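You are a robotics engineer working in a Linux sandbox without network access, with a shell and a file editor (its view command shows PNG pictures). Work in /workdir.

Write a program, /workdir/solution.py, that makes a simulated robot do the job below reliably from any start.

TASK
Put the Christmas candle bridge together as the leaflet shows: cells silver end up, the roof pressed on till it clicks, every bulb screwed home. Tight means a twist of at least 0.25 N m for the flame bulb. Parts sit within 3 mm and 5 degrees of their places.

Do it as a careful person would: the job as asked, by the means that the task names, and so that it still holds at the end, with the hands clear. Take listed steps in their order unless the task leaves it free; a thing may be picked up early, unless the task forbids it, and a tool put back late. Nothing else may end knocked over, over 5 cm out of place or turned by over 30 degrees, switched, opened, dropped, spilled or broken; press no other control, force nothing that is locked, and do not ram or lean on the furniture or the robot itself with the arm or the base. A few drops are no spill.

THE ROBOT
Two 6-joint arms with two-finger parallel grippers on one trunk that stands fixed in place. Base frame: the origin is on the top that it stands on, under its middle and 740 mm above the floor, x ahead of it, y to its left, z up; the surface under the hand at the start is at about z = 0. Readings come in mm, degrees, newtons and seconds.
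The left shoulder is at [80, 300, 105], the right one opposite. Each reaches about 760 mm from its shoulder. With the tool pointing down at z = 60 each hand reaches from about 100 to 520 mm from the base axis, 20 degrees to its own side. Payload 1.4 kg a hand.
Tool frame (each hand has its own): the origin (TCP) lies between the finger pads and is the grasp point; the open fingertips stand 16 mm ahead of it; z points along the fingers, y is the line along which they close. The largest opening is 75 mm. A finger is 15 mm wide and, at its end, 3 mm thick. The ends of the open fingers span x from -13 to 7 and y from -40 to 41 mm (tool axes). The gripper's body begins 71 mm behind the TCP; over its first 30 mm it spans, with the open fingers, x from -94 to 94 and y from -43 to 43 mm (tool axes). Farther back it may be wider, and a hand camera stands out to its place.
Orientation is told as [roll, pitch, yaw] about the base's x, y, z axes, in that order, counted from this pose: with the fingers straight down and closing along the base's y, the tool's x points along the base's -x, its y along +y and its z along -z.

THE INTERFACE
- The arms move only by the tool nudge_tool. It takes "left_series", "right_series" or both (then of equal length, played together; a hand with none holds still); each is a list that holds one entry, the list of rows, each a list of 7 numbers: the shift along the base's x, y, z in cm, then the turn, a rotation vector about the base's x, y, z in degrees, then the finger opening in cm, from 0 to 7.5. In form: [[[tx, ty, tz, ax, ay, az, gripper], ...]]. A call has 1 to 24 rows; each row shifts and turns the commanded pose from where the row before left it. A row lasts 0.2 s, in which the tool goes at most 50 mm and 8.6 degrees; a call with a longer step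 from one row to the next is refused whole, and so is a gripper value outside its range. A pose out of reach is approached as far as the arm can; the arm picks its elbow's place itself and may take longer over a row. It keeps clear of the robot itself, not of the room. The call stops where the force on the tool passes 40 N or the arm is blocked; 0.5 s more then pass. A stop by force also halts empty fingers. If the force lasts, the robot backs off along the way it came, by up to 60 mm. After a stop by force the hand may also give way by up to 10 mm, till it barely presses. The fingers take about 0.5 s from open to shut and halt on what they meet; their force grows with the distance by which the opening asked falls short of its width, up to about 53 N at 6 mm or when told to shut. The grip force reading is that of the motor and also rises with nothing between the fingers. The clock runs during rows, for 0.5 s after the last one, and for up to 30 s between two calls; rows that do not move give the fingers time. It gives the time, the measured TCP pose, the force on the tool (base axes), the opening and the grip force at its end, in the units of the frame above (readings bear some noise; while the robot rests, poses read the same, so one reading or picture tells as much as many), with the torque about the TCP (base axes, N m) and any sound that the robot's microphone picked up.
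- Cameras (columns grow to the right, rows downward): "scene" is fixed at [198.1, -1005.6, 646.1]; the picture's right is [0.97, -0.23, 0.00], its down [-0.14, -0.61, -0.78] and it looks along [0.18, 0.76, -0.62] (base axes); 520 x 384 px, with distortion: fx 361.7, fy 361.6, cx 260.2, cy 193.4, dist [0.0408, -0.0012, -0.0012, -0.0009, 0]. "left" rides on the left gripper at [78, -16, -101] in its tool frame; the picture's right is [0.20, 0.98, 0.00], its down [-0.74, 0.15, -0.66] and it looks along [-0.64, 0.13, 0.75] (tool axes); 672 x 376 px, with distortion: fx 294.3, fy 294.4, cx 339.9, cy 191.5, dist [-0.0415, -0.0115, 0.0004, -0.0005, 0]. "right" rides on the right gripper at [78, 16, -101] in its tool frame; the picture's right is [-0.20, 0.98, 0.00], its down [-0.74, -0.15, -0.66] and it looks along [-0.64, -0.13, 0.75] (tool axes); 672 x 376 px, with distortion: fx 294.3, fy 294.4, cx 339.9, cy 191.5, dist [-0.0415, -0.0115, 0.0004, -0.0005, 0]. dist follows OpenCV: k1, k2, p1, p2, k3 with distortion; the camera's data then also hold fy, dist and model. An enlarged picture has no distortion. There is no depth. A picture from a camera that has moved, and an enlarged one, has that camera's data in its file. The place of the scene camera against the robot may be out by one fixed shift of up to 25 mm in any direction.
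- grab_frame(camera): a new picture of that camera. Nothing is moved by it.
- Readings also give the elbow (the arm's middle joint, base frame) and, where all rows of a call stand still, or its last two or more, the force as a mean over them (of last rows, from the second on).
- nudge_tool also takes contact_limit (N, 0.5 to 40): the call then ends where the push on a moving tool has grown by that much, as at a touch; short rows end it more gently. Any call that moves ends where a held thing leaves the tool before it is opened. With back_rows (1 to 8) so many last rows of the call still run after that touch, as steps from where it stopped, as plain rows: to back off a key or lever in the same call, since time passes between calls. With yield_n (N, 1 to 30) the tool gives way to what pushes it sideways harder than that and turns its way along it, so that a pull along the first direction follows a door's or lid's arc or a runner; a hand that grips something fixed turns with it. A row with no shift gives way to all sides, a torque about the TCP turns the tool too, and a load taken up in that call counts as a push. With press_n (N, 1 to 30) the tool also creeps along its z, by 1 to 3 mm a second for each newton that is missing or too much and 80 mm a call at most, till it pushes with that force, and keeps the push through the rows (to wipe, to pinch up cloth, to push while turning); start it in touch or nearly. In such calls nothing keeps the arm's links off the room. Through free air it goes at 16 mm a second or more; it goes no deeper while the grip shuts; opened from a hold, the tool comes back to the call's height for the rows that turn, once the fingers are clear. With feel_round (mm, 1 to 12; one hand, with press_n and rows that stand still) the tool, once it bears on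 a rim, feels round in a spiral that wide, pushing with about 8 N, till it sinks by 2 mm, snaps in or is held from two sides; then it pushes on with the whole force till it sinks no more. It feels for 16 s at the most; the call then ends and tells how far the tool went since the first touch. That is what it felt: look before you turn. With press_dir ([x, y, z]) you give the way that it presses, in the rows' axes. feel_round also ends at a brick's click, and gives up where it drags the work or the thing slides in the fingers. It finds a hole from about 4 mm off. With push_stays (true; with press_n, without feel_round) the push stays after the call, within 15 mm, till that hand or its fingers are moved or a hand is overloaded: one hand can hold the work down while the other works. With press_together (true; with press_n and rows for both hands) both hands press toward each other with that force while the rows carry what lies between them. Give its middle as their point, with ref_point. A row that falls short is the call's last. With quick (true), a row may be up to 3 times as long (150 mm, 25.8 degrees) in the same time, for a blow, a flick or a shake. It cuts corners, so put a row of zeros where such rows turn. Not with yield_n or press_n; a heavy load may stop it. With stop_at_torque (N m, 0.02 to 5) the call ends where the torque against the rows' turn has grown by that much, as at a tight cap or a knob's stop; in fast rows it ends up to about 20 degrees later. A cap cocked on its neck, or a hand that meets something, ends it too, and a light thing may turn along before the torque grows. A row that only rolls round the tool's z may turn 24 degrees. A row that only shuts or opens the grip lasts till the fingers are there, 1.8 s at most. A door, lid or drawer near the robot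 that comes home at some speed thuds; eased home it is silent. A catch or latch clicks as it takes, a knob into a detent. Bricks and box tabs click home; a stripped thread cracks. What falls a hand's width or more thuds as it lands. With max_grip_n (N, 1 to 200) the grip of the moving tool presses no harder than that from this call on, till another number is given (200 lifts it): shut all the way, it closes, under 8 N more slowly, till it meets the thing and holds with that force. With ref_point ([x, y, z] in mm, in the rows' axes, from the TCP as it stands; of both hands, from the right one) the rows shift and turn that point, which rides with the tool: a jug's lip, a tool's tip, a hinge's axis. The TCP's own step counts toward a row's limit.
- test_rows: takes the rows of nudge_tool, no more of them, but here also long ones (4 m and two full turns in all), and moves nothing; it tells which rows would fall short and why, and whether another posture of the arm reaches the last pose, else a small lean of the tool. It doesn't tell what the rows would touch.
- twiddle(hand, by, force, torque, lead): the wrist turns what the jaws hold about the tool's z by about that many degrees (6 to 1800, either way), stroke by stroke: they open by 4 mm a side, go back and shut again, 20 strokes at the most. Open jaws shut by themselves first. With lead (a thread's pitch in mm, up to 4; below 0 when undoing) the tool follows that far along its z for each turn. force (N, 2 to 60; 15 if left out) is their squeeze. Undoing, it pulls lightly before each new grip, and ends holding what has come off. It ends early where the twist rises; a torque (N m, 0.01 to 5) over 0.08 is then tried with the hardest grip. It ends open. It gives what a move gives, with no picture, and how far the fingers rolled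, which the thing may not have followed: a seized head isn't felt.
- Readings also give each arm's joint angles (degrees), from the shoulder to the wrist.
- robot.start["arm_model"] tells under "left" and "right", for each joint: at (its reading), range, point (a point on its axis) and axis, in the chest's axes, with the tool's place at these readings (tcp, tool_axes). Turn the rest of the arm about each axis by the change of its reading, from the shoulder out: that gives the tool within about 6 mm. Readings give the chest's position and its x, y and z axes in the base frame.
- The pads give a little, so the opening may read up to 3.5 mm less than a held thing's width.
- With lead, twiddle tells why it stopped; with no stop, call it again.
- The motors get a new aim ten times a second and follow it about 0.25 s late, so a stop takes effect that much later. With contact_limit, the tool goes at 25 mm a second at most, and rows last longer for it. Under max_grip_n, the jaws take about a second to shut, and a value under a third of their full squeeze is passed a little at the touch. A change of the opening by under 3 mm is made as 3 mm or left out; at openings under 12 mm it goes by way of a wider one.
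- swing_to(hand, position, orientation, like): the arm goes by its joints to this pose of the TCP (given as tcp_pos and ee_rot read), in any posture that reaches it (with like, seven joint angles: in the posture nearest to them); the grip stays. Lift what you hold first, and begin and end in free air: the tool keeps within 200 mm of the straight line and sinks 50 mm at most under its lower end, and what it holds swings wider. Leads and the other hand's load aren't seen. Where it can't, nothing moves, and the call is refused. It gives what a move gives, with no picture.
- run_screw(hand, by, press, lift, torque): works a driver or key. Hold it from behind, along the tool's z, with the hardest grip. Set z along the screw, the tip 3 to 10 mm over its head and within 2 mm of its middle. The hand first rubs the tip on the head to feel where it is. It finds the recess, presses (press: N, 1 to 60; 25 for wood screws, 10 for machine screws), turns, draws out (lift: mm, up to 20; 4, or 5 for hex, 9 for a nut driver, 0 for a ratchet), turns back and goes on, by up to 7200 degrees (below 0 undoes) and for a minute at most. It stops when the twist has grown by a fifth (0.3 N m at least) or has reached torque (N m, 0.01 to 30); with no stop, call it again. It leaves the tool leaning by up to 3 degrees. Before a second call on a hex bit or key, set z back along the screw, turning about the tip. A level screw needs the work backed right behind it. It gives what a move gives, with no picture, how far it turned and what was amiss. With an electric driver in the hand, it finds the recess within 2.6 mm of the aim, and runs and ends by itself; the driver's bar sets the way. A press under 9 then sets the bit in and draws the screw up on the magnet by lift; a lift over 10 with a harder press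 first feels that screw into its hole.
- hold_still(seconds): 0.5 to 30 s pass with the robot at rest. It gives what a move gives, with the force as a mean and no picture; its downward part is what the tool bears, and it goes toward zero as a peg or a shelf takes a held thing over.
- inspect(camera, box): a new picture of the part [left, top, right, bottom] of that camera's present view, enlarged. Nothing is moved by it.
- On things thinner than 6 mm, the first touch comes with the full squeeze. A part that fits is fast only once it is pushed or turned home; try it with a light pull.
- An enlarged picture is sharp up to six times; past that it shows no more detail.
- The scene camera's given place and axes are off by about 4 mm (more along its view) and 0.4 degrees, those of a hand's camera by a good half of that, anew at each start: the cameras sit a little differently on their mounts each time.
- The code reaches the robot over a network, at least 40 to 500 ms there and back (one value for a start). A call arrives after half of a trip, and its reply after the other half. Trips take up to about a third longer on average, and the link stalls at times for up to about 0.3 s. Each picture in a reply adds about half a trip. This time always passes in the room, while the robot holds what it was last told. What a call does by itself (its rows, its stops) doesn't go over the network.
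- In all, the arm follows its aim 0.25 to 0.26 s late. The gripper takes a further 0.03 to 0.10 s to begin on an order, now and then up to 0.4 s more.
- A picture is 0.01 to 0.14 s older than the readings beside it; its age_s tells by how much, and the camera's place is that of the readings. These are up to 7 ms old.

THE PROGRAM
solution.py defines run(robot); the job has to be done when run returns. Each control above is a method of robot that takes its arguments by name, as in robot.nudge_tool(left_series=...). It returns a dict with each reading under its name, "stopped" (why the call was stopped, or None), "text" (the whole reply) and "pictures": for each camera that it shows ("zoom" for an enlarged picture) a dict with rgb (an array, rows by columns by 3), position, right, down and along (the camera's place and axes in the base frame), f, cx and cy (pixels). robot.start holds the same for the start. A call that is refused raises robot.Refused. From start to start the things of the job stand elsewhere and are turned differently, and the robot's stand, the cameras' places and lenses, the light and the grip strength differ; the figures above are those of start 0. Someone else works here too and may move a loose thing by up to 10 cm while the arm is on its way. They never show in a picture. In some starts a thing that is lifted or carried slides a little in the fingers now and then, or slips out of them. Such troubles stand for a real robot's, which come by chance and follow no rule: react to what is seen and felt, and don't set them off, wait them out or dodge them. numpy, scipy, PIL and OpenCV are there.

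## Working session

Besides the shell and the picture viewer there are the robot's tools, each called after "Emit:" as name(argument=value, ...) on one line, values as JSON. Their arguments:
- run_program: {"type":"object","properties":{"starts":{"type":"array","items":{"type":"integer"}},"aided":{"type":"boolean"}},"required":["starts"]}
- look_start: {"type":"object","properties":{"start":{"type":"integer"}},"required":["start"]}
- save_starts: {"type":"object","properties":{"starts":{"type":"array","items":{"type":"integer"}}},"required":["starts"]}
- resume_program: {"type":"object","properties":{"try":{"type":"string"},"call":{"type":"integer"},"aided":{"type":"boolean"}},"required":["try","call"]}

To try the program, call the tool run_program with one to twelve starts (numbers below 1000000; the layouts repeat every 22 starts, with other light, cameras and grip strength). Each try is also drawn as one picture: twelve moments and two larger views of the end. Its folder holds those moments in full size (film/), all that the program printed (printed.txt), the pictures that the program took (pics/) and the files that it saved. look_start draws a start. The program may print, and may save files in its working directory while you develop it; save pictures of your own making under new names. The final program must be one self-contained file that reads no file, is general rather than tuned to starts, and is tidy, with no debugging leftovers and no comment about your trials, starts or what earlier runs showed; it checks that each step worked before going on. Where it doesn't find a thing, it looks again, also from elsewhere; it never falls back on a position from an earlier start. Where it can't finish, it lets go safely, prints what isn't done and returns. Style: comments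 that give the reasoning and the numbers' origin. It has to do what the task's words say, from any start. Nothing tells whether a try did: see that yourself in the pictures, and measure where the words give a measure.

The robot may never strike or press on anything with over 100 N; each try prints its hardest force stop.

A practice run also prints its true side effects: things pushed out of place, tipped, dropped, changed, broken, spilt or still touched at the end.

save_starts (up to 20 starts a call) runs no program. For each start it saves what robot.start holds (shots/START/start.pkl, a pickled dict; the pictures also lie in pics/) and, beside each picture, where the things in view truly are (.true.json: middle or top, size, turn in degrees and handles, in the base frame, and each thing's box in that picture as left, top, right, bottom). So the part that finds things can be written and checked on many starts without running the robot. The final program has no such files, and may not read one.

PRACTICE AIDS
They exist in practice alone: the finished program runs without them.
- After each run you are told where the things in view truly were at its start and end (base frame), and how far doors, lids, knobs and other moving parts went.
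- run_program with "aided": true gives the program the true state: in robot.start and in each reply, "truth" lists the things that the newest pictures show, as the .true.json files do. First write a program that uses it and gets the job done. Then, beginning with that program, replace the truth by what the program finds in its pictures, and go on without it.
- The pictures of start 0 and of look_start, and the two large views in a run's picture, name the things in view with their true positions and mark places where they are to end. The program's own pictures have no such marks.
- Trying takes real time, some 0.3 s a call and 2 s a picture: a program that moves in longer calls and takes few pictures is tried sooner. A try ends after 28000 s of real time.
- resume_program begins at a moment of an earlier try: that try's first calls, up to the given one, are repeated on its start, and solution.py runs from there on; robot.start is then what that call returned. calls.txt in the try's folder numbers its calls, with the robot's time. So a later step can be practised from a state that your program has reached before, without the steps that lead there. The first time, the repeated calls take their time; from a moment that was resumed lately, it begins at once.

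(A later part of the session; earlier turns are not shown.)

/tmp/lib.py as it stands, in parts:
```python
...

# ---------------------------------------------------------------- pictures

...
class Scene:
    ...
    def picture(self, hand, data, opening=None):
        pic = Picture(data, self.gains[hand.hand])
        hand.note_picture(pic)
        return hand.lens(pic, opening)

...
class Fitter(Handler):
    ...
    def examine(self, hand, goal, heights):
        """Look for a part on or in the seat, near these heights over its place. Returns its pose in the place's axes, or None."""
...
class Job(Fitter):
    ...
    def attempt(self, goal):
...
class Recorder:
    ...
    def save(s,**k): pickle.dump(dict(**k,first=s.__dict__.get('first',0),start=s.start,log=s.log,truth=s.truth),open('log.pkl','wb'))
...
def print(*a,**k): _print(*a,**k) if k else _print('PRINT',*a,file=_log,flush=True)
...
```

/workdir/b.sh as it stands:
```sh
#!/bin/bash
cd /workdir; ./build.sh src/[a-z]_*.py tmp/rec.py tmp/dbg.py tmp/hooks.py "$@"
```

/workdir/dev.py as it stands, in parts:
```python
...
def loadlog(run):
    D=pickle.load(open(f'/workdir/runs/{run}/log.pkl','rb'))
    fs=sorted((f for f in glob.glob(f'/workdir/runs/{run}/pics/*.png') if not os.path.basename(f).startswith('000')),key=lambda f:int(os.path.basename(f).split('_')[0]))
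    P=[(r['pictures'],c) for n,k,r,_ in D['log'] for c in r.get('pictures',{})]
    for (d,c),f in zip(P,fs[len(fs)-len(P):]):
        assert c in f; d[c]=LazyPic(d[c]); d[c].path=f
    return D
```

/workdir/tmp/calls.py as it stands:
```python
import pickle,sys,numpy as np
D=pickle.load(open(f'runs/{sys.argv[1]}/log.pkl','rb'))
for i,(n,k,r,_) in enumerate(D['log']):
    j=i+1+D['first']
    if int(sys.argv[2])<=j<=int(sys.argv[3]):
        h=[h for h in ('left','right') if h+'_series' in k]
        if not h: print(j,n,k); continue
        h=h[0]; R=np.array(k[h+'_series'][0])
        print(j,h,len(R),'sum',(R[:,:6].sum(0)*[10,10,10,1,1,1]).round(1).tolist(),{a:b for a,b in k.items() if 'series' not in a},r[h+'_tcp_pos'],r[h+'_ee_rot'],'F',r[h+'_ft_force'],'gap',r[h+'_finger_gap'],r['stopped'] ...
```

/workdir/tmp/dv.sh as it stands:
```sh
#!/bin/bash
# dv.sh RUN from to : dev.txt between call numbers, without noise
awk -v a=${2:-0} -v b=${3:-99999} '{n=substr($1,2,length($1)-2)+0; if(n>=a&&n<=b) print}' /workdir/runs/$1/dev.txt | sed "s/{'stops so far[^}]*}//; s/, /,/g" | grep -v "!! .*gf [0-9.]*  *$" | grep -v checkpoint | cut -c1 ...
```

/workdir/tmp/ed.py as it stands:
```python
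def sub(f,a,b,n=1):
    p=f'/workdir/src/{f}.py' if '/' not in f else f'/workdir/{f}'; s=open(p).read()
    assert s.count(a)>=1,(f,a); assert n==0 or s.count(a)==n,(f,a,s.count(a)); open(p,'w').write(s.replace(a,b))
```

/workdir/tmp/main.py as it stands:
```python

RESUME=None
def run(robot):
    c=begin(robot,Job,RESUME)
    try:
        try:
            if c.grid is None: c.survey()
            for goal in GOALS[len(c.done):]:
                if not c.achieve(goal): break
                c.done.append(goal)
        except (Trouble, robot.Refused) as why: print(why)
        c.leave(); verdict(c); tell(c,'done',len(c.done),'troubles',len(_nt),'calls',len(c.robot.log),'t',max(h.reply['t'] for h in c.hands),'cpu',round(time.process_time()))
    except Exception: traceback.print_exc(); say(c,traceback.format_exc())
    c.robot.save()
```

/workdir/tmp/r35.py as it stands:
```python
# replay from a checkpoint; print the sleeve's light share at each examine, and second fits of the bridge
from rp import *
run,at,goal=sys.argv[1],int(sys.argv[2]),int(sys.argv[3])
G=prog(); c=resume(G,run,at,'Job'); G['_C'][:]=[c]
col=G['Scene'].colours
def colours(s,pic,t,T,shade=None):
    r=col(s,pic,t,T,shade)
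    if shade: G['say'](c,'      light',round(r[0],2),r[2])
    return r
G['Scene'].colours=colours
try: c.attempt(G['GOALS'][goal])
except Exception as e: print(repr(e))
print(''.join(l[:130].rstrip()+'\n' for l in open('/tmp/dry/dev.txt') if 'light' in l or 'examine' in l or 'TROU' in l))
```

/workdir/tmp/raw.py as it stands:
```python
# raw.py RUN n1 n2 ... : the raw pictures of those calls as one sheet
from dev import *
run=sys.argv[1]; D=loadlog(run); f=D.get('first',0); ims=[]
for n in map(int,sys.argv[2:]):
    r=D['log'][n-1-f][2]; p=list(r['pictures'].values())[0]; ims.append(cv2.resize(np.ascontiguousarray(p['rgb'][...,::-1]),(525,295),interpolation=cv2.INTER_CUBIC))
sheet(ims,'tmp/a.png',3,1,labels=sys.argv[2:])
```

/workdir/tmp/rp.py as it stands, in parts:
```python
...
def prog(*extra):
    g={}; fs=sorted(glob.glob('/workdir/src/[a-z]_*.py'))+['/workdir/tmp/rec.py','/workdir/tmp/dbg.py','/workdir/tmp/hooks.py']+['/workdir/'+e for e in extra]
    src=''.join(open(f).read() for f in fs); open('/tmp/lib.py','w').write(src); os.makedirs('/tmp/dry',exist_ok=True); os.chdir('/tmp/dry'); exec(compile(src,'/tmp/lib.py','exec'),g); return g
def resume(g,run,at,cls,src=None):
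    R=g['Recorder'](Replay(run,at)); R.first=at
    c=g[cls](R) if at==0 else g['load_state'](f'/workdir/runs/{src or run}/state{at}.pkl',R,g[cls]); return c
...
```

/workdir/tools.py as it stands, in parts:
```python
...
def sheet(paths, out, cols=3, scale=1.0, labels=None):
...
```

```bash
cd /workdir && cat > tmp/r36.py <<'EOF'
from rp import *
G=prog(); c=resume(G,'034_start74',530,'Job'); G['_C'][:]=[c]; np_=np
D=loadlog('034_start74'); data=D['log'][529][2]['pictures']['zoom']; hand=[h for h in c.hands if h not in c.parked][0]
col=G['Scene'].colours
def colours(s,pic,t,T,shade=None):
    r=col(s,pic,t,T,shade)
    if shade: print('light',round(r[0],2),r[2])
    return r
G['Scene'].colours=colours
def enl(h,X,size): c.pic=c.picture(h,data); return c.pic
c.enlarged=enl; goal=G['GOALS'][8]
print(c.examine(hand,goal,np.arange(0,66,4.5)))
T=c.bridge.T@goal.place; print('at seat',col(c,c.pic,G['Thing'](goal.kind,T),T,'light'))
EOF
./py tmp/r36.py
cat > tmp/r37.py <<'EOF'
from rp import *
run,at,goal=sys.argv[1],int(sys.argv[2]),int(sys.argv[3])
G=prog(); c=resume(G,run,at,'Job'); G['_C'][:]=[c]
P=[v for v in c.robot.__dict__.values() if isinstance(v,Replay)][0]; e0=G['Crew'].enlarged; last=[None]
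def enl(s,h,X,size):
    if P.D['log'][P.n][0]!='inspect':
        G['say'](c,'AGAIN',c.fits['bridge']); s.pic=s.picture(h,last[0]); return s.pic
    last[0]=P.D['log'][P.n][2]['pictures']['zoom']; return e0(s,h,X,size)
G['Crew'].enlarged=enl
try: c.attempt(G['GOALS'][goal])
except Exception as e: print(repr(e))
print(''.join([l[:130].rstrip()+'\n' for l in open('/tmp/dry/dev.txt')][-4:]))
EOF
grep -E "== bulb" runs/035_start76/dev.txt
```

```text
light 0.81 7104
light 0.86 7791
light 0.83 8195
light 0.99 9408
None
at seat (0.0, 0.0, 0)
[682] == bulb 1
[780] == bulb 5
[881] == bulb 2
[960] == bulb 2
[1012] == bulb 4
[1151] == bulb 3
[1313] == bulb 3
```

```bash
cd /workdir && cat > tmp/e3.py <<'EOF'
from ed import sub
sub('b_track',', light=g > 66)',', light=(b < 1.25 * r) & (g > 66))')
EOF
./py tmp/e3.py; ./py tmp/r36.py; ./py tmp/r35.py 035_start80 440 9; ./py tmp/r37.py 035_start76 881 15; ./py tmp/r37.py 035_start76 1012 16; ./py tmp/r37.py 035_start76 1151 17; ./py tmp/r37.py 035_start80 1164 13
```

```text
light 0.24 7104
light 0.29 7791
light 0.28 8195
light 0.33 9408
None
at seat (0.0, 0.0, 0)
[501]       light 0.97 12524
[501]       light 0.83 15540
[501]   examine sleeve 5 104/170 180/230 [0.5, -0.2, 0.2] [-0.2, -0.3] bridge [-0.3, 3.0, 0.5]

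Trouble('the bridge is not where it was')
[941]   examine bulb 2 108/115 56/92 [-0.2, 0.4, 4.1] [0.3, 2.4] bridge [0.4, 2.3, 0.4]
[946]   twist -110 F[-5.9, 3.4, 4.7] M[0.1, -0.02, 0.04] gap 19.8 gf 30.7
[950] AGAIN 53/101
[950] TROUBLE the bridge is not where it was ['screw', 'gauge', 'examine', 'view']

[1139]   twist -37 F[-2.8, 1.0, 3.3] M[0.01, 0.08, 0.35] gap 19.6 gf 29.4
[1142]   examine bulb 4 109/109 72/80 [-0.5, -0.0, -0.6] [1.7, -1.1] bridge [1.1, 0.6, 0.3]
[1146]   twist -37 F[-2.4, -2.1, 9.9] M[0.23, 0.15, 0.54] gap 19.7 gf 40.2
[1149]   examine bulb 4 110/110 77/102 [-0.6, -0.0, -0.8] [2.9, 0.0] bridge [1.8, 0.7, 0.3]

Trouble('the bridge is not where it was')
[1302]   examine bulb 3 103/103 0/38 [1.5, -3.7, -0.1] [1.1, 0.0] bridge [-1.4, 4.5, 0.7]
[1306]   twist -37 F[4.0, -0.2, 5.8] M[-0.21, 0.09, 0.67] gap 19.8 gf 50.7
[1310] AGAIN 44/118
[1310] TROUBLE the bridge is not where it was ['screw', 'gauge', 'examine', 'view']

Trouble('the right arm was stopped on its way: it ended far from its aim')
[1181]   SLID [1.2, 0.1, -2.0, -0.3, 4.9, 0.4]
[1181]   sight [-0.9, 4.5, 28.5] tilt [3.4, -3.7] 62/64 63/96
[1182]   astray [1.1, 1.8, 12.9, 3.4, 3.5, 0.0] F[-2.7, -2.3, -2.6] M[0.02, 0.05, 0.03] gap 19.8 gf 16.7
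[1182] TROUBLE the right arm was stopped on its way: it ended far from its aim ['attempt', 'thread', 'approach', 'go']
```

```bash
cd /workdir && timeout 500 ./py tmp/dry3.py 13 2>&1 | tail -3; ./b.sh tmp/main.py; rm -rf runs/03[1-4]_*/pics; ls runs | head -80 | tr '\n' ' '
```

```text
done 18 troubles 0 calls 437 t 1 cpu 43
002_start1 004_start1 005_start7 006_start1 006_start10 006_start12 006_start20 006_start4 006_start6 007_start16 007_start6 007_start7 008_start20 008_start6 009_start6 009_start7 010_start6 011_start6 012_start0 012_start20 013_start0 013_start20 014_start1 014_start10 014_start20 014_start4 015_start0 015_start11 015_start12 015_start2 015_start3 015_start5 015_start7 015_start8 015_start9 016_start12 016_start5 017_start12 018_start12 018_start5 019_start5 020_start0 021_start0 021_start3 022_start3 023_start0 023_start13 023_start14 023_start5 023_start6 024_start0 024_start5 024_start6 025_start0 025_start11 025_start12 025_start2 025_start3 025_start4 025_start5 025_start9 026_start0 027_start3 027_start4 027_start7 027_start9 028_start23 028_start24 028_start34 028_start35 028_start36 028_start37 028_start38 028_start39 028_start40 028_start41 028_start42 028_start43 029_start22 029_start25 
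```

Emit:
run_program(starts=[57,82,85,87], aided=true)

```text
start 57: the program ran to its end; ended at 2521 s after 1595 calls; force stops 0; side effects: none; picture: runs/036_start57/film.png
truly, at the start (base frame, mm): drip dish middle [286.0, 222.0, 6.0], turned -165.0 degrees; candle sleeve middle [437.0, 329.0, 31.0], turned -153.0 degrees; drip dish middle [478.0, 341.0, 6.0], turned 158.0 degrees; candle sleeve middle [488.0, -27.0, 31.0], turned -12.0 degrees; drip dish middle [202.0, 72.0, 6.0], turned -54.0 degrees; candle sleeve middle [376.0, 314.0, 10.0], turned 65.0 degrees; drip dish middle [518.0, -142.0, 6.0], turned 126.0 degrees; candle sleeve middle [191.0, 111.0, 10.0], turned -92.0 degrees; drip dish middle [189.0, -4.0, 6.0], turned -1.0 degrees; candle sleeve middle [330.0, 146.0, 10.0], turned -98.0 degrees; green cell middle [225.0, -225.0, 25.0], turned -178.0 degrees; green cell middle [216.0, -479.0, 25.0], turned -22.0 degrees; flame bulb middle [467.0, -684.0, 10.0], turned 53.0 degrees; flame bulb middle [356.0, -580.0, 10.0], turned -93.0 degrees; flame bulb middle [453.0, -552.0, 10.0], turned 170.0 degrees; flame bulb middle [209.0, -547.0, 10.0], turned 136.0 degrees
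truly, at the end (base frame, mm): drip dish middle [414.0, -130.0, 70.0], turned 131.0 degrees; candle sleeve middle [415.0, -58.0, 74.0], turned 168.0 degrees; drip dish middle [415.0, -202.0, 94.0], turned -101.0 degrees; candle sleeve middle [413.0, -347.0, 74.0], turned -6.0 degrees; drip dish middle [414.0, -58.0, 46.0], turned -73.0 degrees; candle sleeve middle [414.0, -203.0, 122.0], turned 50.0 degrees; drip dish middle [414.0, -274.0, 70.0], turned 16.0 degrees; candle sleeve middle [414.0, -274.0, 98.0], turned 47.0 degrees; drip dish middle [413.0, -346.0, 46.0], turned -167.0 degrees; candle sleeve middle [415.0, -130.0, 98.0], turned 79.0 degrees; flame bulb middle [414.0, -274.0, 148.0], turned 48.0 degrees; flame bulb middle [414.0, -130.0, 148.0], turned -15.0 degrees; flame bulb middle [415.0, -58.0, 124.0], turned -90.0 degrees; flame bulb middle [413.0, -346.0, 124.0], turned 12.0 degrees; cottage roof middle [344.0, -202.0, 67.0], turned 90.0 degrees; bulb holder middle [390.0, -545.0, 9.0], turned -90.0 degrees
VERDICT ['green cell []', 'flame bulb [(28, 90), (124, 0), (124, 0), (148, 0), (148, 0)]']
done 17 troubles 6 calls 1595 t 2519.6 cpu 104

start 82: the program ran to its end; ended at 1807 s after 1254 calls; force stops 0; side effects: none; picture: runs/036_start82/film.png
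truly, at the start (base frame, mm): drip dish middle [240.0, 411.0, 6.0], turned 114.0 degrees; candle sleeve middle [176.0, 257.0, 31.0], turned 26.0 degrees; candle sleeve middle [344.0, 537.0, 31.0], turned -110.0 degrees; drip dish middle [221.0, 335.0, 6.0], turned 9.0 degrees; candle sleeve middle [485.0, 408.0, 31.0], turned 107.0 degrees; drip dish middle [193.0, 120.0, 6.0], turned -81.0 degrees; candle sleeve middle [166.0, 339.0, 31.0], turned 94.0 degrees; drip dish middle [205.0, -58.0, 6.0], turned -70.0 degrees; candle sleeve middle [216.0, 79.0, 31.0], turned 152.0 degrees; green cell middle [254.0, -70.0, 25.0], turned 89.0 degrees; green cell middle [326.0, -325.0, 25.0], turned 151.0 degrees; flame bulb middle [337.0, -251.0, 10.0], turned 37.0 degrees; flame bulb middle [363.0, -497.0, 10.0], turned 114.0 degrees; flame bulb middle [247.0, -410.0, 10.0], turned -128.0 degrees; flame bulb middle [476.0, -264.0, 10.0], turned 121.0 degrees; flame bulb middle [440.0, -522.0, 10.0], turned 155.0 degrees
truly, at the end (base frame, mm): drip dish middle [414.0, 71.0, 70.0], turned -55.0 degrees; candle sleeve middle [414.0, 71.0, 98.0], turned 6.0 degrees; drip dish middle [413.0, -74.0, 70.0], turned 141.0 degrees; candle sleeve middle [415.0, 143.0, 74.0], turned -51.0 degrees; drip dish middle [413.0, -1.0, 94.0], turned -68.0 degrees; candle sleeve middle [413.0, -73.0, 98.0], turned 4.0 degrees; drip dish middle [411.0, -145.0, 46.0], turned -111.0 degrees; candle sleeve middle [413.0, -1.0, 122.0], turned -32.0 degrees; drip dish middle [414.0, 143.0, 46.0], turned 180.0 degrees; candle sleeve middle [411.0, -145.0, 74.0], turned -150.0 degrees; flame bulb middle [413.0, -1.0, 172.0], turned -8.0 degrees; flame bulb middle [412.0, -73.0, 148.0],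 turned 18.0 degrees; flame bulb middle [412.0, -145.0, 124.0], turned 38.0 degrees; flame bulb middle [414.0, 143.0, 124.0], turned 37.0 degrees; flame bulb middle [414.0, 71.0, 148.0], turned 19.0 degrees; cottage roof middle [343.0, 0.0, 67.0], turned -90.0 degrees
VERDICT ['green cell []']
done 18 troubles 0 calls 1254 t 1806.4 cpu 70

start 85: the program ran to its end; ended at 2201 s after 1476 calls; force stops 0; side effects: none; picture: runs/036_start85/film.png
truly, at the start (base frame, mm): drip dish middle [546.0, 241.0, 6.0], turned 90.0 degrees; candle sleeve middle [475.0, 176.0, 31.0], turned -51.0 degrees; drip dish middle [263.0, 270.0, 6.0], turned 79.0 degrees; candle sleeve middle [439.0, 520.0, 31.0], turned 89.0 degrees; drip dish middle [309.0, 465.0, 6.0], turned 66.0 degrees; candle sleeve middle [342.0, 312.0, 31.0], turned 72.0 degrees; drip dish middle [273.0, 362.0, 6.0], turned 27.0 degrees; candle sleeve middle [328.0, 263.0, 10.0], turned 90.0 degrees; drip dish middle [529.0, 21.0, 6.0], turned -60.0 degrees; candle sleeve middle [242.0, -54.0, 31.0], turned 108.0 degrees; green cell middle [200.0, -53.0, 25.0], turned -48.0 degrees; green cell middle [518.0, -252.0, 25.0], turned -94.0 degrees; flame bulb middle [464.0, -395.0, 10.0], turned 10.0 degrees; flame bulb middle [483.0, -106.0, 10.0], turned 11.0 degrees; flame bulb middle [413.0, -386.0, 36.0], turned 136.0 degrees; flame bulb middle [395.0, -507.0, 10.0], turned -54.0 degrees
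truly, at the end (base frame, mm): drip dish middle [412.0, 71.0, 70.0], turned 65.0 degrees; candle sleeve middle [413.0, 72.0, 98.0], turned 41.0 degrees; drip dish middle [411.0, -72.0, 70.0], turned 95.0 degrees; candle sleeve middle [414.0, 143.0, 74.0], turned -10.0 degrees; drip dish middle [412.0, 0.0, 94.0], turned 72.0 degrees; candle sleeve middle [411.0, -144.0, 74.0], turned -34.0 degrees; drip dish middle [413.0, 144.0, 46.0], turned -153.0 degrees; candle sleeve middle [413.0, 0.0, 122.0], turned 174.0 degrees; candle sleeve middle [412.0, -72.0, 98.0], turned 163.0 degrees; flame bulb middle [413.0, 72.0, 148.0], turned 64.0 degrees; flame bulb middle [413.0, 144.0, 124.0], turned -18.0 degrees; flame bulb middle [411.0, -144.0, 124.0], turned 56.0 degrees; flame bulb middle [411.0, -72.0, 148.0], turned 7.0 degrees; flame bulb middle [412.0, 0.0, 172.0], turned 6.0 degrees; cottage roof middle [342.0, 0.0, 67.0], turned 90.0 degrees; sleeve holder middle [390.0, 345.0, 17.0], turned -90.0 degrees
VERDICT ['green cell []', 'drip dish [(46, 0), (70, 0), (70, 0), (94, 0)]']
done 18 troubles 4 calls 1476 t 2199.9 cpu 85

start 87: the program ran to its end; ended at 2081 s after 1132 calls; force stops 0; side effects: none; picture: runs/036_start87/film.png
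truly, at the start (base frame, mm): drip dish middle [336.0, 273.0, 6.0], turned 135.0 degrees; candle sleeve middle [437.0, 62.0, 31.0], turned -174.0 degrees; drip dish middle [551.0, -107.0, 6.0], turned -115.0 degrees; candle sleeve middle [303.0, 17.0, 31.0], turned -87.0 degrees; drip dish middle [72.0, -101.0, 6.0], turned 94.0 degrees; candle sleeve middle [293.0, 75.0, 31.0], turned 38.0 degrees; candle sleeve middle [478.0, -304.0, 31.0], turned 113.0 degrees; drip dish middle [490.0, -366.0, 6.0], turned -65.0 degrees; candle sleeve middle [481.0, 65.0, 43.0], turned -5.0 degrees; green cell middle [204.0, -149.0, 25.0], turned 137.0 degrees; green cell middle [155.0, -456.0, 25.0], turned 77.0 degrees; flame bulb middle [328.0, -542.0, 10.0], turned 67.0 degrees; flame bulb middle [193.0, -538.0, 10.0], turned 105.0 degrees; flame bulb middle [453.0, -694.0, 10.0], turned 60.0 degrees; flame bulb middle [218.0, -618.0, 10.0], turned 128.0 degrees; flame bulb middle [478.0, -737.0, 10.0], turned 168.0 degrees
truly, at the end (base frame, mm): drip dish middle [413.0, -299.0, 94.0], turned -136.0 degrees; candle sleeve middle [413.0, -227.0, 98.0], turned 71.0 degrees; drip dish middle [413.0, -227.0, 70.0], turned -65.0 degrees; candle sleeve middle [413.0, -155.0, 74.0], turned -179.0 degrees; drip dish middle [413.0, -155.0, 46.0], turned 134.0 degrees; candle sleeve middle [413.0, -371.0, 98.0], turned -28.0 degrees; drip dish middle [413.0, -443.0, 46.0], turned -38.0 degrees; candle sleeve middle [413.0, -299.0, 122.0], turned -178.0 degrees; drip dish middle [413.0, -371.0, 70.0], turned -14.0 degrees; candle sleeve middle [413.0, -443.0, 74.0], turned -20.0 degrees; green cell middle [342.0, -283.0, 43.0], turned 75.0 degrees; green cell middle [342.0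, -315.0, 43.0], turned -42.0 degrees; flame bulb middle [413.0, -227.0, 148.0], turned 151.0 degrees; flame bulb middle [413.0, -443.0, 124.0], turned -66.0 degrees; flame bulb middle [413.0, -371.0, 148.0], turned 56.0 degrees; flame bulb middle [413.0, -299.0, 172.0], turned -72.0 degrees
VERDICT ['cottage roof []', 'flame bulb [(124, 0), (148, 0), (148, 0), (172, 0)]']
done 18 troubles 1 calls 1132 t 2078.0 cpu 72
```

```bash
cd /workdir; for r in runs/036_*; do echo == $r; grep -E "TROUBLE|NONE|peer failed|thud" $r/dev.txt | cut -c1-170; done; ls runs/036_start87/film; W=150 tmp/dv.sh 036_start87 60 200 | grep -v -E "swing" | head -70
```

```text
== runs/036_start57
[480]   peer failed 177/186
[588]   !! right F[-0.1, 0.5, 1.3] M[0.02, -0.01, -0.01] gap 28.5 gf 0.1  {'heard': 'thud'}
[590]   examine bulb 1 36/116 32/44 NONE bridge [-3.4, -3.0, -0.4]
[591]   examine bulb 1 32/103 34/47 NONE bridge [-3.5, -3.0, -0.3]
[594]   examine bulb 1 9/93 15/23 NONE bridge [-3.5, -3.1, -0.3]
[597]   examine bulb 1 15/96 7/10 NONE bridge [-3.3, -3.0, -0.3]
[597] TROUBLE it does not sit in its place ['<module>', 'run', 'achieve', 'attempt']
[1300] TROUBLE no bulb can be reached ['achieve', 'attempt', 'fetch', 'plan']
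[1373] TROUBLE no bulb can be reached ['achieve', 'attempt', 'fetch', 'plan']
[1445] TROUBLE no bulb can be reached ['achieve', 'attempt', 'fetch', 'plan']
[1513] TROUBLE no bulb can be reached ['achieve', 'attempt', 'fetch', 'plan']
[1587] TROUBLE no bulb can be reached ['achieve', 'attempt', 'fetch', 'plan']
== runs/036_start82
[588]   peer failed 55/193
[1140]   peer failed 73/166
== runs/036_start85
[1190] TROUBLE the bridge is not where it was ['attempt', 'let_go', 'examine', 'view']
[1280] TROUBLE the right hand was stopped: it ended far from its aim ['attempt', 'fetch', 'take', 'straight']
[1289] TROUBLE the right hand does not get to its place ['attempt', 'fetch', 'take', 'settle']
[1298] TROUBLE the right hand was stopped: it ended far from its aim ['attempt', 'fetch', 'take', 'straight']
== runs/036_start87
[105]   peer failed 0/206
[105] TROUBLE the roof is not where it was ['attempt', 'fetch', 'take']
00_0s.png
01_52s.png
02_124s.png
03_198s.png
04_315s.png
05_485s.png
06_747s.png
07_922s.png
08_1137s.png
09_1401s.png
10_1818s.png
11_2081s.png
[63]   taken [-0.6,-0.0,-0.7,-0.0,-0.5,0.3] 101/102 F[0.7,-0.8,-1.5] M[0.0,-0.02,0.02] gap 12.7 gf 25.9  
[63] thread cell 1 lean 5
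[66]   sight [-0.8,-1.2,9.2] tilt [-0.0,0.1] 91/94 260/287 
[68]   sight [2.2,-0.4,7.5] tilt [-1.7,0.4] 88/95 266/300 
[70]   sight [0.7,-0.2,3.5] tilt [-1.1,0.3] 87/93 266/292 
[73]   press 8 (16,) 29.9 [-1.4,1.4,-34.6] tilt [0.7,-0.0] F[-3.4,-1.1,6.9] M[-0.05,-0.02,0.02] gap 12.7 gf 25.7  
[74]   sight [-0.9,0.2,-34.2] tilt [0.6,0.1] 13/13 283/290 
[77]   examine cell 1 55/70 277/352 [-0.3,-0.1,0.2] [-0.6,0.2] bridge [-0.3,-1.1,-0.3]
[77] == cell 2
[77] choose cell 2 1 cost 1.0 
[77] take cell right [218.0,-153.0,0.0] tilt 0 lean 5 w 14
[86]   taken [-1.9,-0.7,-1.0,1.0,-1.2,0.0] 91/97 F[-0.1,0.8,-2.6] M[0.01,-0.02,-0.04] gap 12.9 gf 24.3  
[86] thread cell 2 lean 4
[89]   sight [-0.7,-0.7,8.8] tilt [-0.0,0.1] 91/92 265/267 
[91]   sight [1.3,-0.8,6.5] tilt [-1.6,0.2] 71/93 268/271 
[93]   sight [1.6,0.2,5.2] tilt [-1.7,0.1] 70/92 247/272 
[95]   sight [1.0,0.1,3.3] tilt [-1.3,-0.0] 61/90 265/271 
[98]   press 8 (16,) 28.7 [-1.2,1.4,-33.9] tilt [0.6,-0.3] F[-2.7,-1.5,3.4] M[0.0,0.03,0.02] gap 12.8 gf 23.8  
[99]   sight [-1.1,1.0,-34.1] tilt [0.5,-0.2] 11/13 272/292 
[102]   examine cell 2 34/44 272/300 [-0.3,-0.0,-1.0] [-0.5,0.1] bridge [-0.1,-1.1,-0.3]
[102] == the roof
[102] choose the roof 1 cost 0.2 
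[102] take roof right [203.0,-742.0,-0.0] tilt 0 lean 10 w 42.4
[105]   peer failed 0/206
[105] TROUBLE the roof is not where it was ['attempt','fetch','take']
[106] search (array([ 202.87935809,-741.88497544,  57.63939291]),) {'least': 1,'most': 6}
[116] searched cell:0 roof:1 dish:5 sleeve:5 bulb:5 bulb strip:1 peg strip:1 cell block:1
[116] == the roof
[116] choose the roof 1 cost 0.2 
[116] take roof right [265.0,-717.0,-4.0] tilt 1 lean 10 w 42.4
[125]   SLID [2.0,0.1,3.0,0.1,1.3,0.4]
[125]   taken [3.2,0.1,1.9,0.1,0.7,0.4] 118/145 F[-2.3,2.2,-1.9] M[-0.02,0.01,-0.01] gap 42.9 gf 26.7  
[125] thread the roof lean 11
[129]   sight [-0.2,0.2,27.7] tilt [0.2,0.3] 109/121 268/284 
[131]   sight [0.8,0.1,7.5] tilt [-1.8,0.1] 125/141 228/231 
[133]   sight [0.6,-0.2,3.5] tilt [-1.1,0.0] 125/147 204/209 
[136]   sight [0.4,-0.4,-3.7] tilt [0.4,0.0] 128/153 185/186 
[137]   !! right F[-1.7,1.6,6.8] M[-0.13,-0.25,0.06] gap 43.0 gf 27.4  {'heard': 'snap'}
[137]   press 8 (4,) 2.0 [-0.5,-0.6,-5.7] tilt [0.6,-0.0] F[-1.7,1.6,6.8] M[-0.13,-0.25,0.06] gap 43.0 gf 27.4  {'heard': 'snap'}
[138]   sight [-0.1,0.0,-5.8] tilt [0.3,0.4] 127/153 170/172 
[141]   examine the roof 148/175 281/285 [0.3,-0.5,0.5] [-1.1,3.1] bridge [-0.3,-1.9,-0.4]
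[141] == dish 1
[141] choose dish 1 5 cost 1.1 
[141] take dish right [167.0,81.0,-0.0] tilt 0 lean 15 w 41.8
[151]   taken [0.4,-0.0,-0.3,-0.5,-0.0,-0.1] 385/389 F[0.3,3.2,-1.0] M[0.03,0.03,0.04] gap 41.0 gf 16.0  
[151] thread dish 1 lean 15
[154]   sight [-1.3,-2.1,10.1] tilt [0.5,0.0] 386/387 110/111 
[156]   sight [0.3,-0.4,6.9] tilt [-1.2,0.6] 373/377 103/117 
[159]   sight [1.7,-0.8,-1.2] tilt [0.0,0.1] 385/388 87/87 
[161]   sight [0.7,-0.2,8.3] tilt [-1.3,0.5] 381/388 107/107 
[163]   sight [1.1,-0.6,5.4] tilt [-0.9,0.4] 387/389 99/99 
[165]   sight [0.7,-0.4,3.8] tilt [-0.6,0.3] 385/388 101/101 
[168]   sight [0.2,-0.4,-4.8] tilt [0.6,-0.1] 371/374 81/81 
[169]   press 8 (24,) 63.8 [-0.2,0.5,-68.2] tilt [0.7,-0.1] F[-4.2,1.3,7.0] M[-0.04,-0.12,0.0] gap 41.0 gf 16.2  
[170]   sight [-0.2,0.7,-66.2] tilt [0.3,0.1] 114/128 316/326 
[173]   examine dish 1 189/205 220/221 [-0.5,0.6,0.1] [-0.1,0.3] bridge [0.2,-1.0,-0.3]
[173] == dish 5
[173] choose dish 5 4 cost 1.1 
[173] take dish right [87.0,-103.0,-0.0] tilt 0 lean 15 w 41.8
[183]   taken [-1.4,0.2,-0.6,-1.9,-2.2,0.4] 393/394 F[-0.7,-2.6,-2.2] M[0.02,0.01,0.01] gap 41.2 gf 16.1  
[183] thread dish 5 lean 13
[186]   sight [-2.7,-0.3,9.6] tilt [0.6,-0.3] 256/393 102/126 
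[188]   sight [0.7,0.3,8.0] tilt [-1.3,-0.5] 260/396 96/111 
[190]   sight [-0.7,0.2,3.5] tilt [-0.8,-0.3] 259/396 94/113 
[192]   sight [1.4,1.3,4.4] tilt [-1.0,-0.5] 258/397 107/107 
[194]   sight [1.0,1.0,3.9] tilt [-0.9,-0.4] 256/397 113/113 
[196]   sight [-0.3,0.3,2.3] tilt [-0.6,-0.4] 255/397 110/111 
[200]   sight [-0.5,1.1,-1.2] tilt [-1.6,0.4] 390/392 93/93 
```

View /workdir/runs/036_start87/film.png

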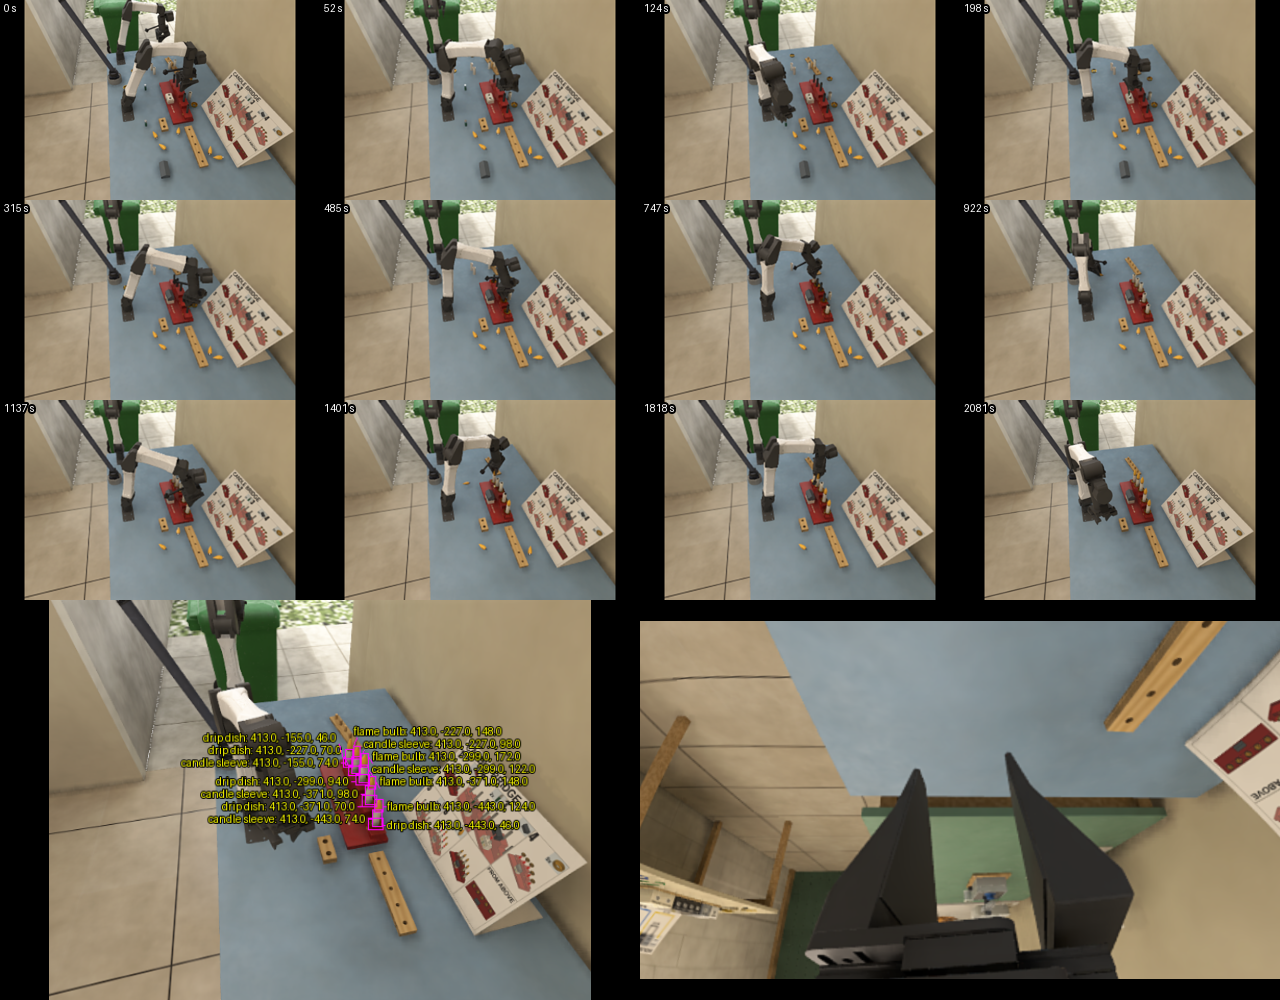

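```bash
cd /workdir && cat > tmp/endv.py <<'EOF'
# endv.py RUN... : the last enlarged scene pictures of each try
from dev import *
ims=[];L=[]
for run in sys.argv[1:]:
    D=loadlog(run); z=[r['pictures']['zoom']['rgb'] for n,k,r,_ in D['log'][-8:] if n=='inspect' and k['camera']=='scene']
    for a in z: ims.append(cv2.resize(np.ascontiguousarray(a[...,::-1]),(240,327))); L.append(run)
sheet(ims,'tmp/a.png',5,1,labels=L)
EOF
./py tmp/endv.py 036_start87 036_start85 036_start57; W=150 tmp/dv.sh 036_start57 555 620; W=150 tmp/dv.sh 036_start57 1225 1380 | head -50
```

```text
[556]   sight [-0.4,-0.7,3.3] tilt [-0.5,0.1] 75/81 33/34 
[558]   sight [0.2,-0.2,2.5] tilt [-0.6,0.1] 82/83 31/34 
[559]   swing [0.9,0.1,-0.6] tilt [-0.1,-0.0] F[-5.6,1.4,4.2] M[0.01,0.13,-0.02] gap 19.8 gf 16.8  
[560]   sight [1.0,-0.1,-0.6] tilt [0.0,0.0] 75/78 24/24 
[561]   swing [1.2,-0.2,5.2] tilt [-0.8,0.1] F[1.3,-0.9,0.7] M[0.03,0.02,-0.06] gap 19.8 gf 16.6  
[562]   sight [0.7,-0.2,4.2] tilt [-0.4,0.1] 81/81 34/38 
[564]   sight [0.2,-0.1,4.4] tilt [-0.2,0.1] 81/81 33/35 
[565]   swing [-0.3,0.2,-1.4] tilt [0.9,-0.0] F[-5.6,1.0,1.0] M[0.0,-0.01,-0.03] gap 19.8 gf 16.3  
[566]   swing [1.7,-0.1,-1.4] tilt [0.7,0.0] F[-6.0,1.1,4.9] M[-0.02,0.11,-0.04] gap 19.8 gf 15.9  
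[567]   swing [3.8,-0.1,-1.8] tilt [0.6,0.0] F[-6.2,0.2,3.8] M[0.04,0.08,0.0] gap 19.8 gf 16.4  
[568]   sight [6.2,-1.1,-2.3] tilt [0.7,0.9] 67/74 20/21 
[569]   swing [4.4,-0.7,8.4] tilt [-0.8,1.1] F[2.9,-0.9,-0.7] M[-0.03,0.02,0.01] gap 18.6 gf 16.9  
[570]   sight [4.0,-0.1,7.5] tilt [-0.7,1.1] 27/74 32/37 NOT FOUND
[572]   sight [0.0,0.7,4.2] tilt [-0.4,1.0] 34/85 35/37 NOT FOUND
[574]   sight [-0.0,0.8,4.1] tilt [-0.4,1.0] 33/86 33/36 NOT FOUND
[576]   sight [-0.4,0.8,2.3] tilt [-0.1,0.9] 29/78 33/34 NOT FOUND
[578]   sight [0.2,0.6,3.3] tilt [-0.2,0.9] 31/81 35/37 NOT FOUND
[580]   sight [0.3,-1.0,3.7] tilt [-0.3,1.0] 32/81 33/35 NOT FOUND
[582]   sight [0.2,-1.4,4.0] tilt [-0.3,1.0] 39/80 34/36 NOT FOUND
[584]   sight [0.5,-0.2,4.2] tilt [-0.4,1.1] 36/85 34/35 NOT FOUND
[585]   swing [-0.5,-0.0,-2.2] tilt [0.7,0.8] F[-0.9,-0.2,-0.7] M[0.0,-0.01,0.01] gap 18.3 gf 16.4  
[586]   swing [-0.4,-0.2,-4.4] tilt [1.1,0.8] F[-0.8,-0.5,0.5] M[0.03,-0.01,-0.01] gap 18.3 gf 16.2  
[587]   sight [-0.6,-0.1,-4.5] tilt [1.1,0.8] 37/88 18/19 NOT FOUND
[588]   !! right F[-0.1,0.5,1.3] M[0.02,-0.01,-0.01] gap 28.5 gf 0.1  {'heard': 'thud'}
[590]   examine bulb 1 36/116 32/44 NONE bridge [-3.4,-3.0,-0.4]
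[591]   examine bulb 1 32/103 34/47 NONE bridge [-3.5,-3.0,-0.3]
[594]   examine bulb 1 9/93 15/23 NONE bridge [-3.5,-3.1,-0.3]
[597]   examine bulb 1 15/96 7/10 NONE bridge [-3.3,-3.0,-0.3]
[597] TROUBLE it does not sit in its place ['<module>','run','achieve','attempt']
[598] search (array([ 335.16020544,-412.04556242, 221.93265837]),) {'least': 1,'most': 6}
[610] searched cell:0 roof:0 dish:0 sleeve:0 bulb:4 bulb strip:1 peg strip:1 cell block:1
[610] == bulb 1
[610] choose bulb 1 4 cost 3.1 stations
[610] take bulb right [437.0,-580.0,11.0] tilt 90 lean 105 w 20.6
[1228]   twist -37 F[-2.6,-1.8,8.2] M[-0.08,-0.19,0.1] gap 19.8 gf 30.4  
[1229]   twist -37 F[-5.8,-3.2,8.9] M[-0.06,-0.1,0.08] gap 19.8 gf 31.1  
[1230]   twist -37 F[-5.3,-0.5,9.2] M[-0.14,-0.01,0.08] gap 19.8 gf 30.2  
[1233]   examine bulb 4 101/112 43/46 [-0.3,0.1,-0.3] [1.7,-0.5] bridge [0.2,-4.4,-0.0]
[1238]   twist -37 F[-3.0,-3.2,10.7] M[-0.04,-0.1,0.28] gap 19.8 gf 30.5  
[1239]   twist -37 F[-4.7,-3.1,6.8] M[-0.03,0.08,0.48] gap 19.5 gf 30.5  
[1242]   examine bulb 4 106/107 71/95 [-0.7,0.3,-0.0] [0.9,0.3] bridge [0.4,-3.9,0.2]
[1244] == bulb 3
[1244] search () {'most': 25}
[1288]   astray [0.8,-0.8,4.9,0.0,-0.3,0.1] F[-5.2,-0.3,-1.5] M[0.04,0.03,-0.02] gap 41.7 gf 0.1  
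[1300] searched cell:0 roof:0 dish:0 sleeve:0 bulb:0 bulb strip:1 peg strip:1 cell block:1
[1300] TROUBLE no bulb can be reached ['achieve','attempt','fetch','plan']
[1301] search (array([402.90681711, 31.75446824,241.99570924]),) {'least': 1,'most': 6}
[1314] searched cell:0 roof:0 dish:0 sleeve:0 bulb:0 bulb strip:1 peg strip:1 cell block:1
[1314] == bulb 3
[1314] search () {'most': 25}
[1373] searched cell:0 roof:0 dish:0 sleeve:0 bulb:0 bulb strip:1 peg strip:1 cell block:1
[1373] TROUBLE no bulb can be reached ['achieve','attempt','fetch','plan']
[1374] search (array([450.61260574,182.92808394,195.05632571]),) {'least': 1,'most': 6}
```

View /workdir/tmp/a.png

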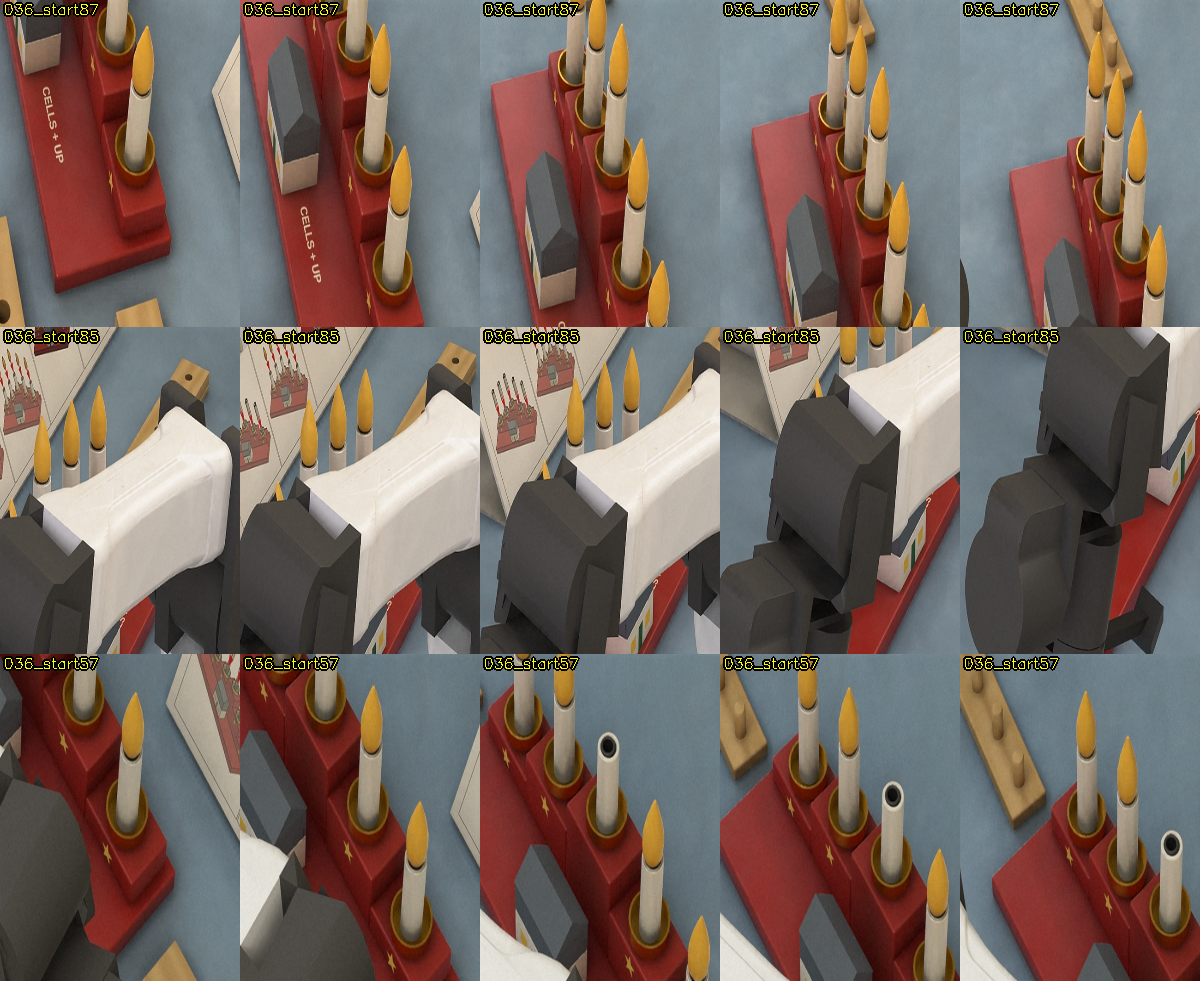

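```bash
cd /workdir && ./py tmp/raw.py 036_start57 562 568 570 576 587 590 && cp tmp/a.png tmp/b.png && ./py tmp/calls.py 036_start57 598 611 | grep grab; python3 tools.py tmp/c.png 3 0.78 runs/036_start57/d056{4,8}_sight.jpg runs/036_start57/d0570_sight.jpg; ./py tmp/raw.py 036_start57 600 602 604 606 608 610; python3 -c "
from PIL import Image
L=[Image.open('tmp/%s.png'%n) for n in 'bca'];c=Image.new('RGB',(max(a.width for a in L),sum(a.height for a in L)));y=0
for a in L: c.paste(a,(0,y));y+=a.height
c.save('tmp/a.png')"
```

```text
600 grab_frame {'camera': 'right'}
602 grab_frame {'camera': 'right'}
604 grab_frame {'camera': 'right'}
606 grab_frame {'camera': 'right'}
608 grab_frame {'camera': 'right'}
610 grab_frame {'camera': 'right'}
```

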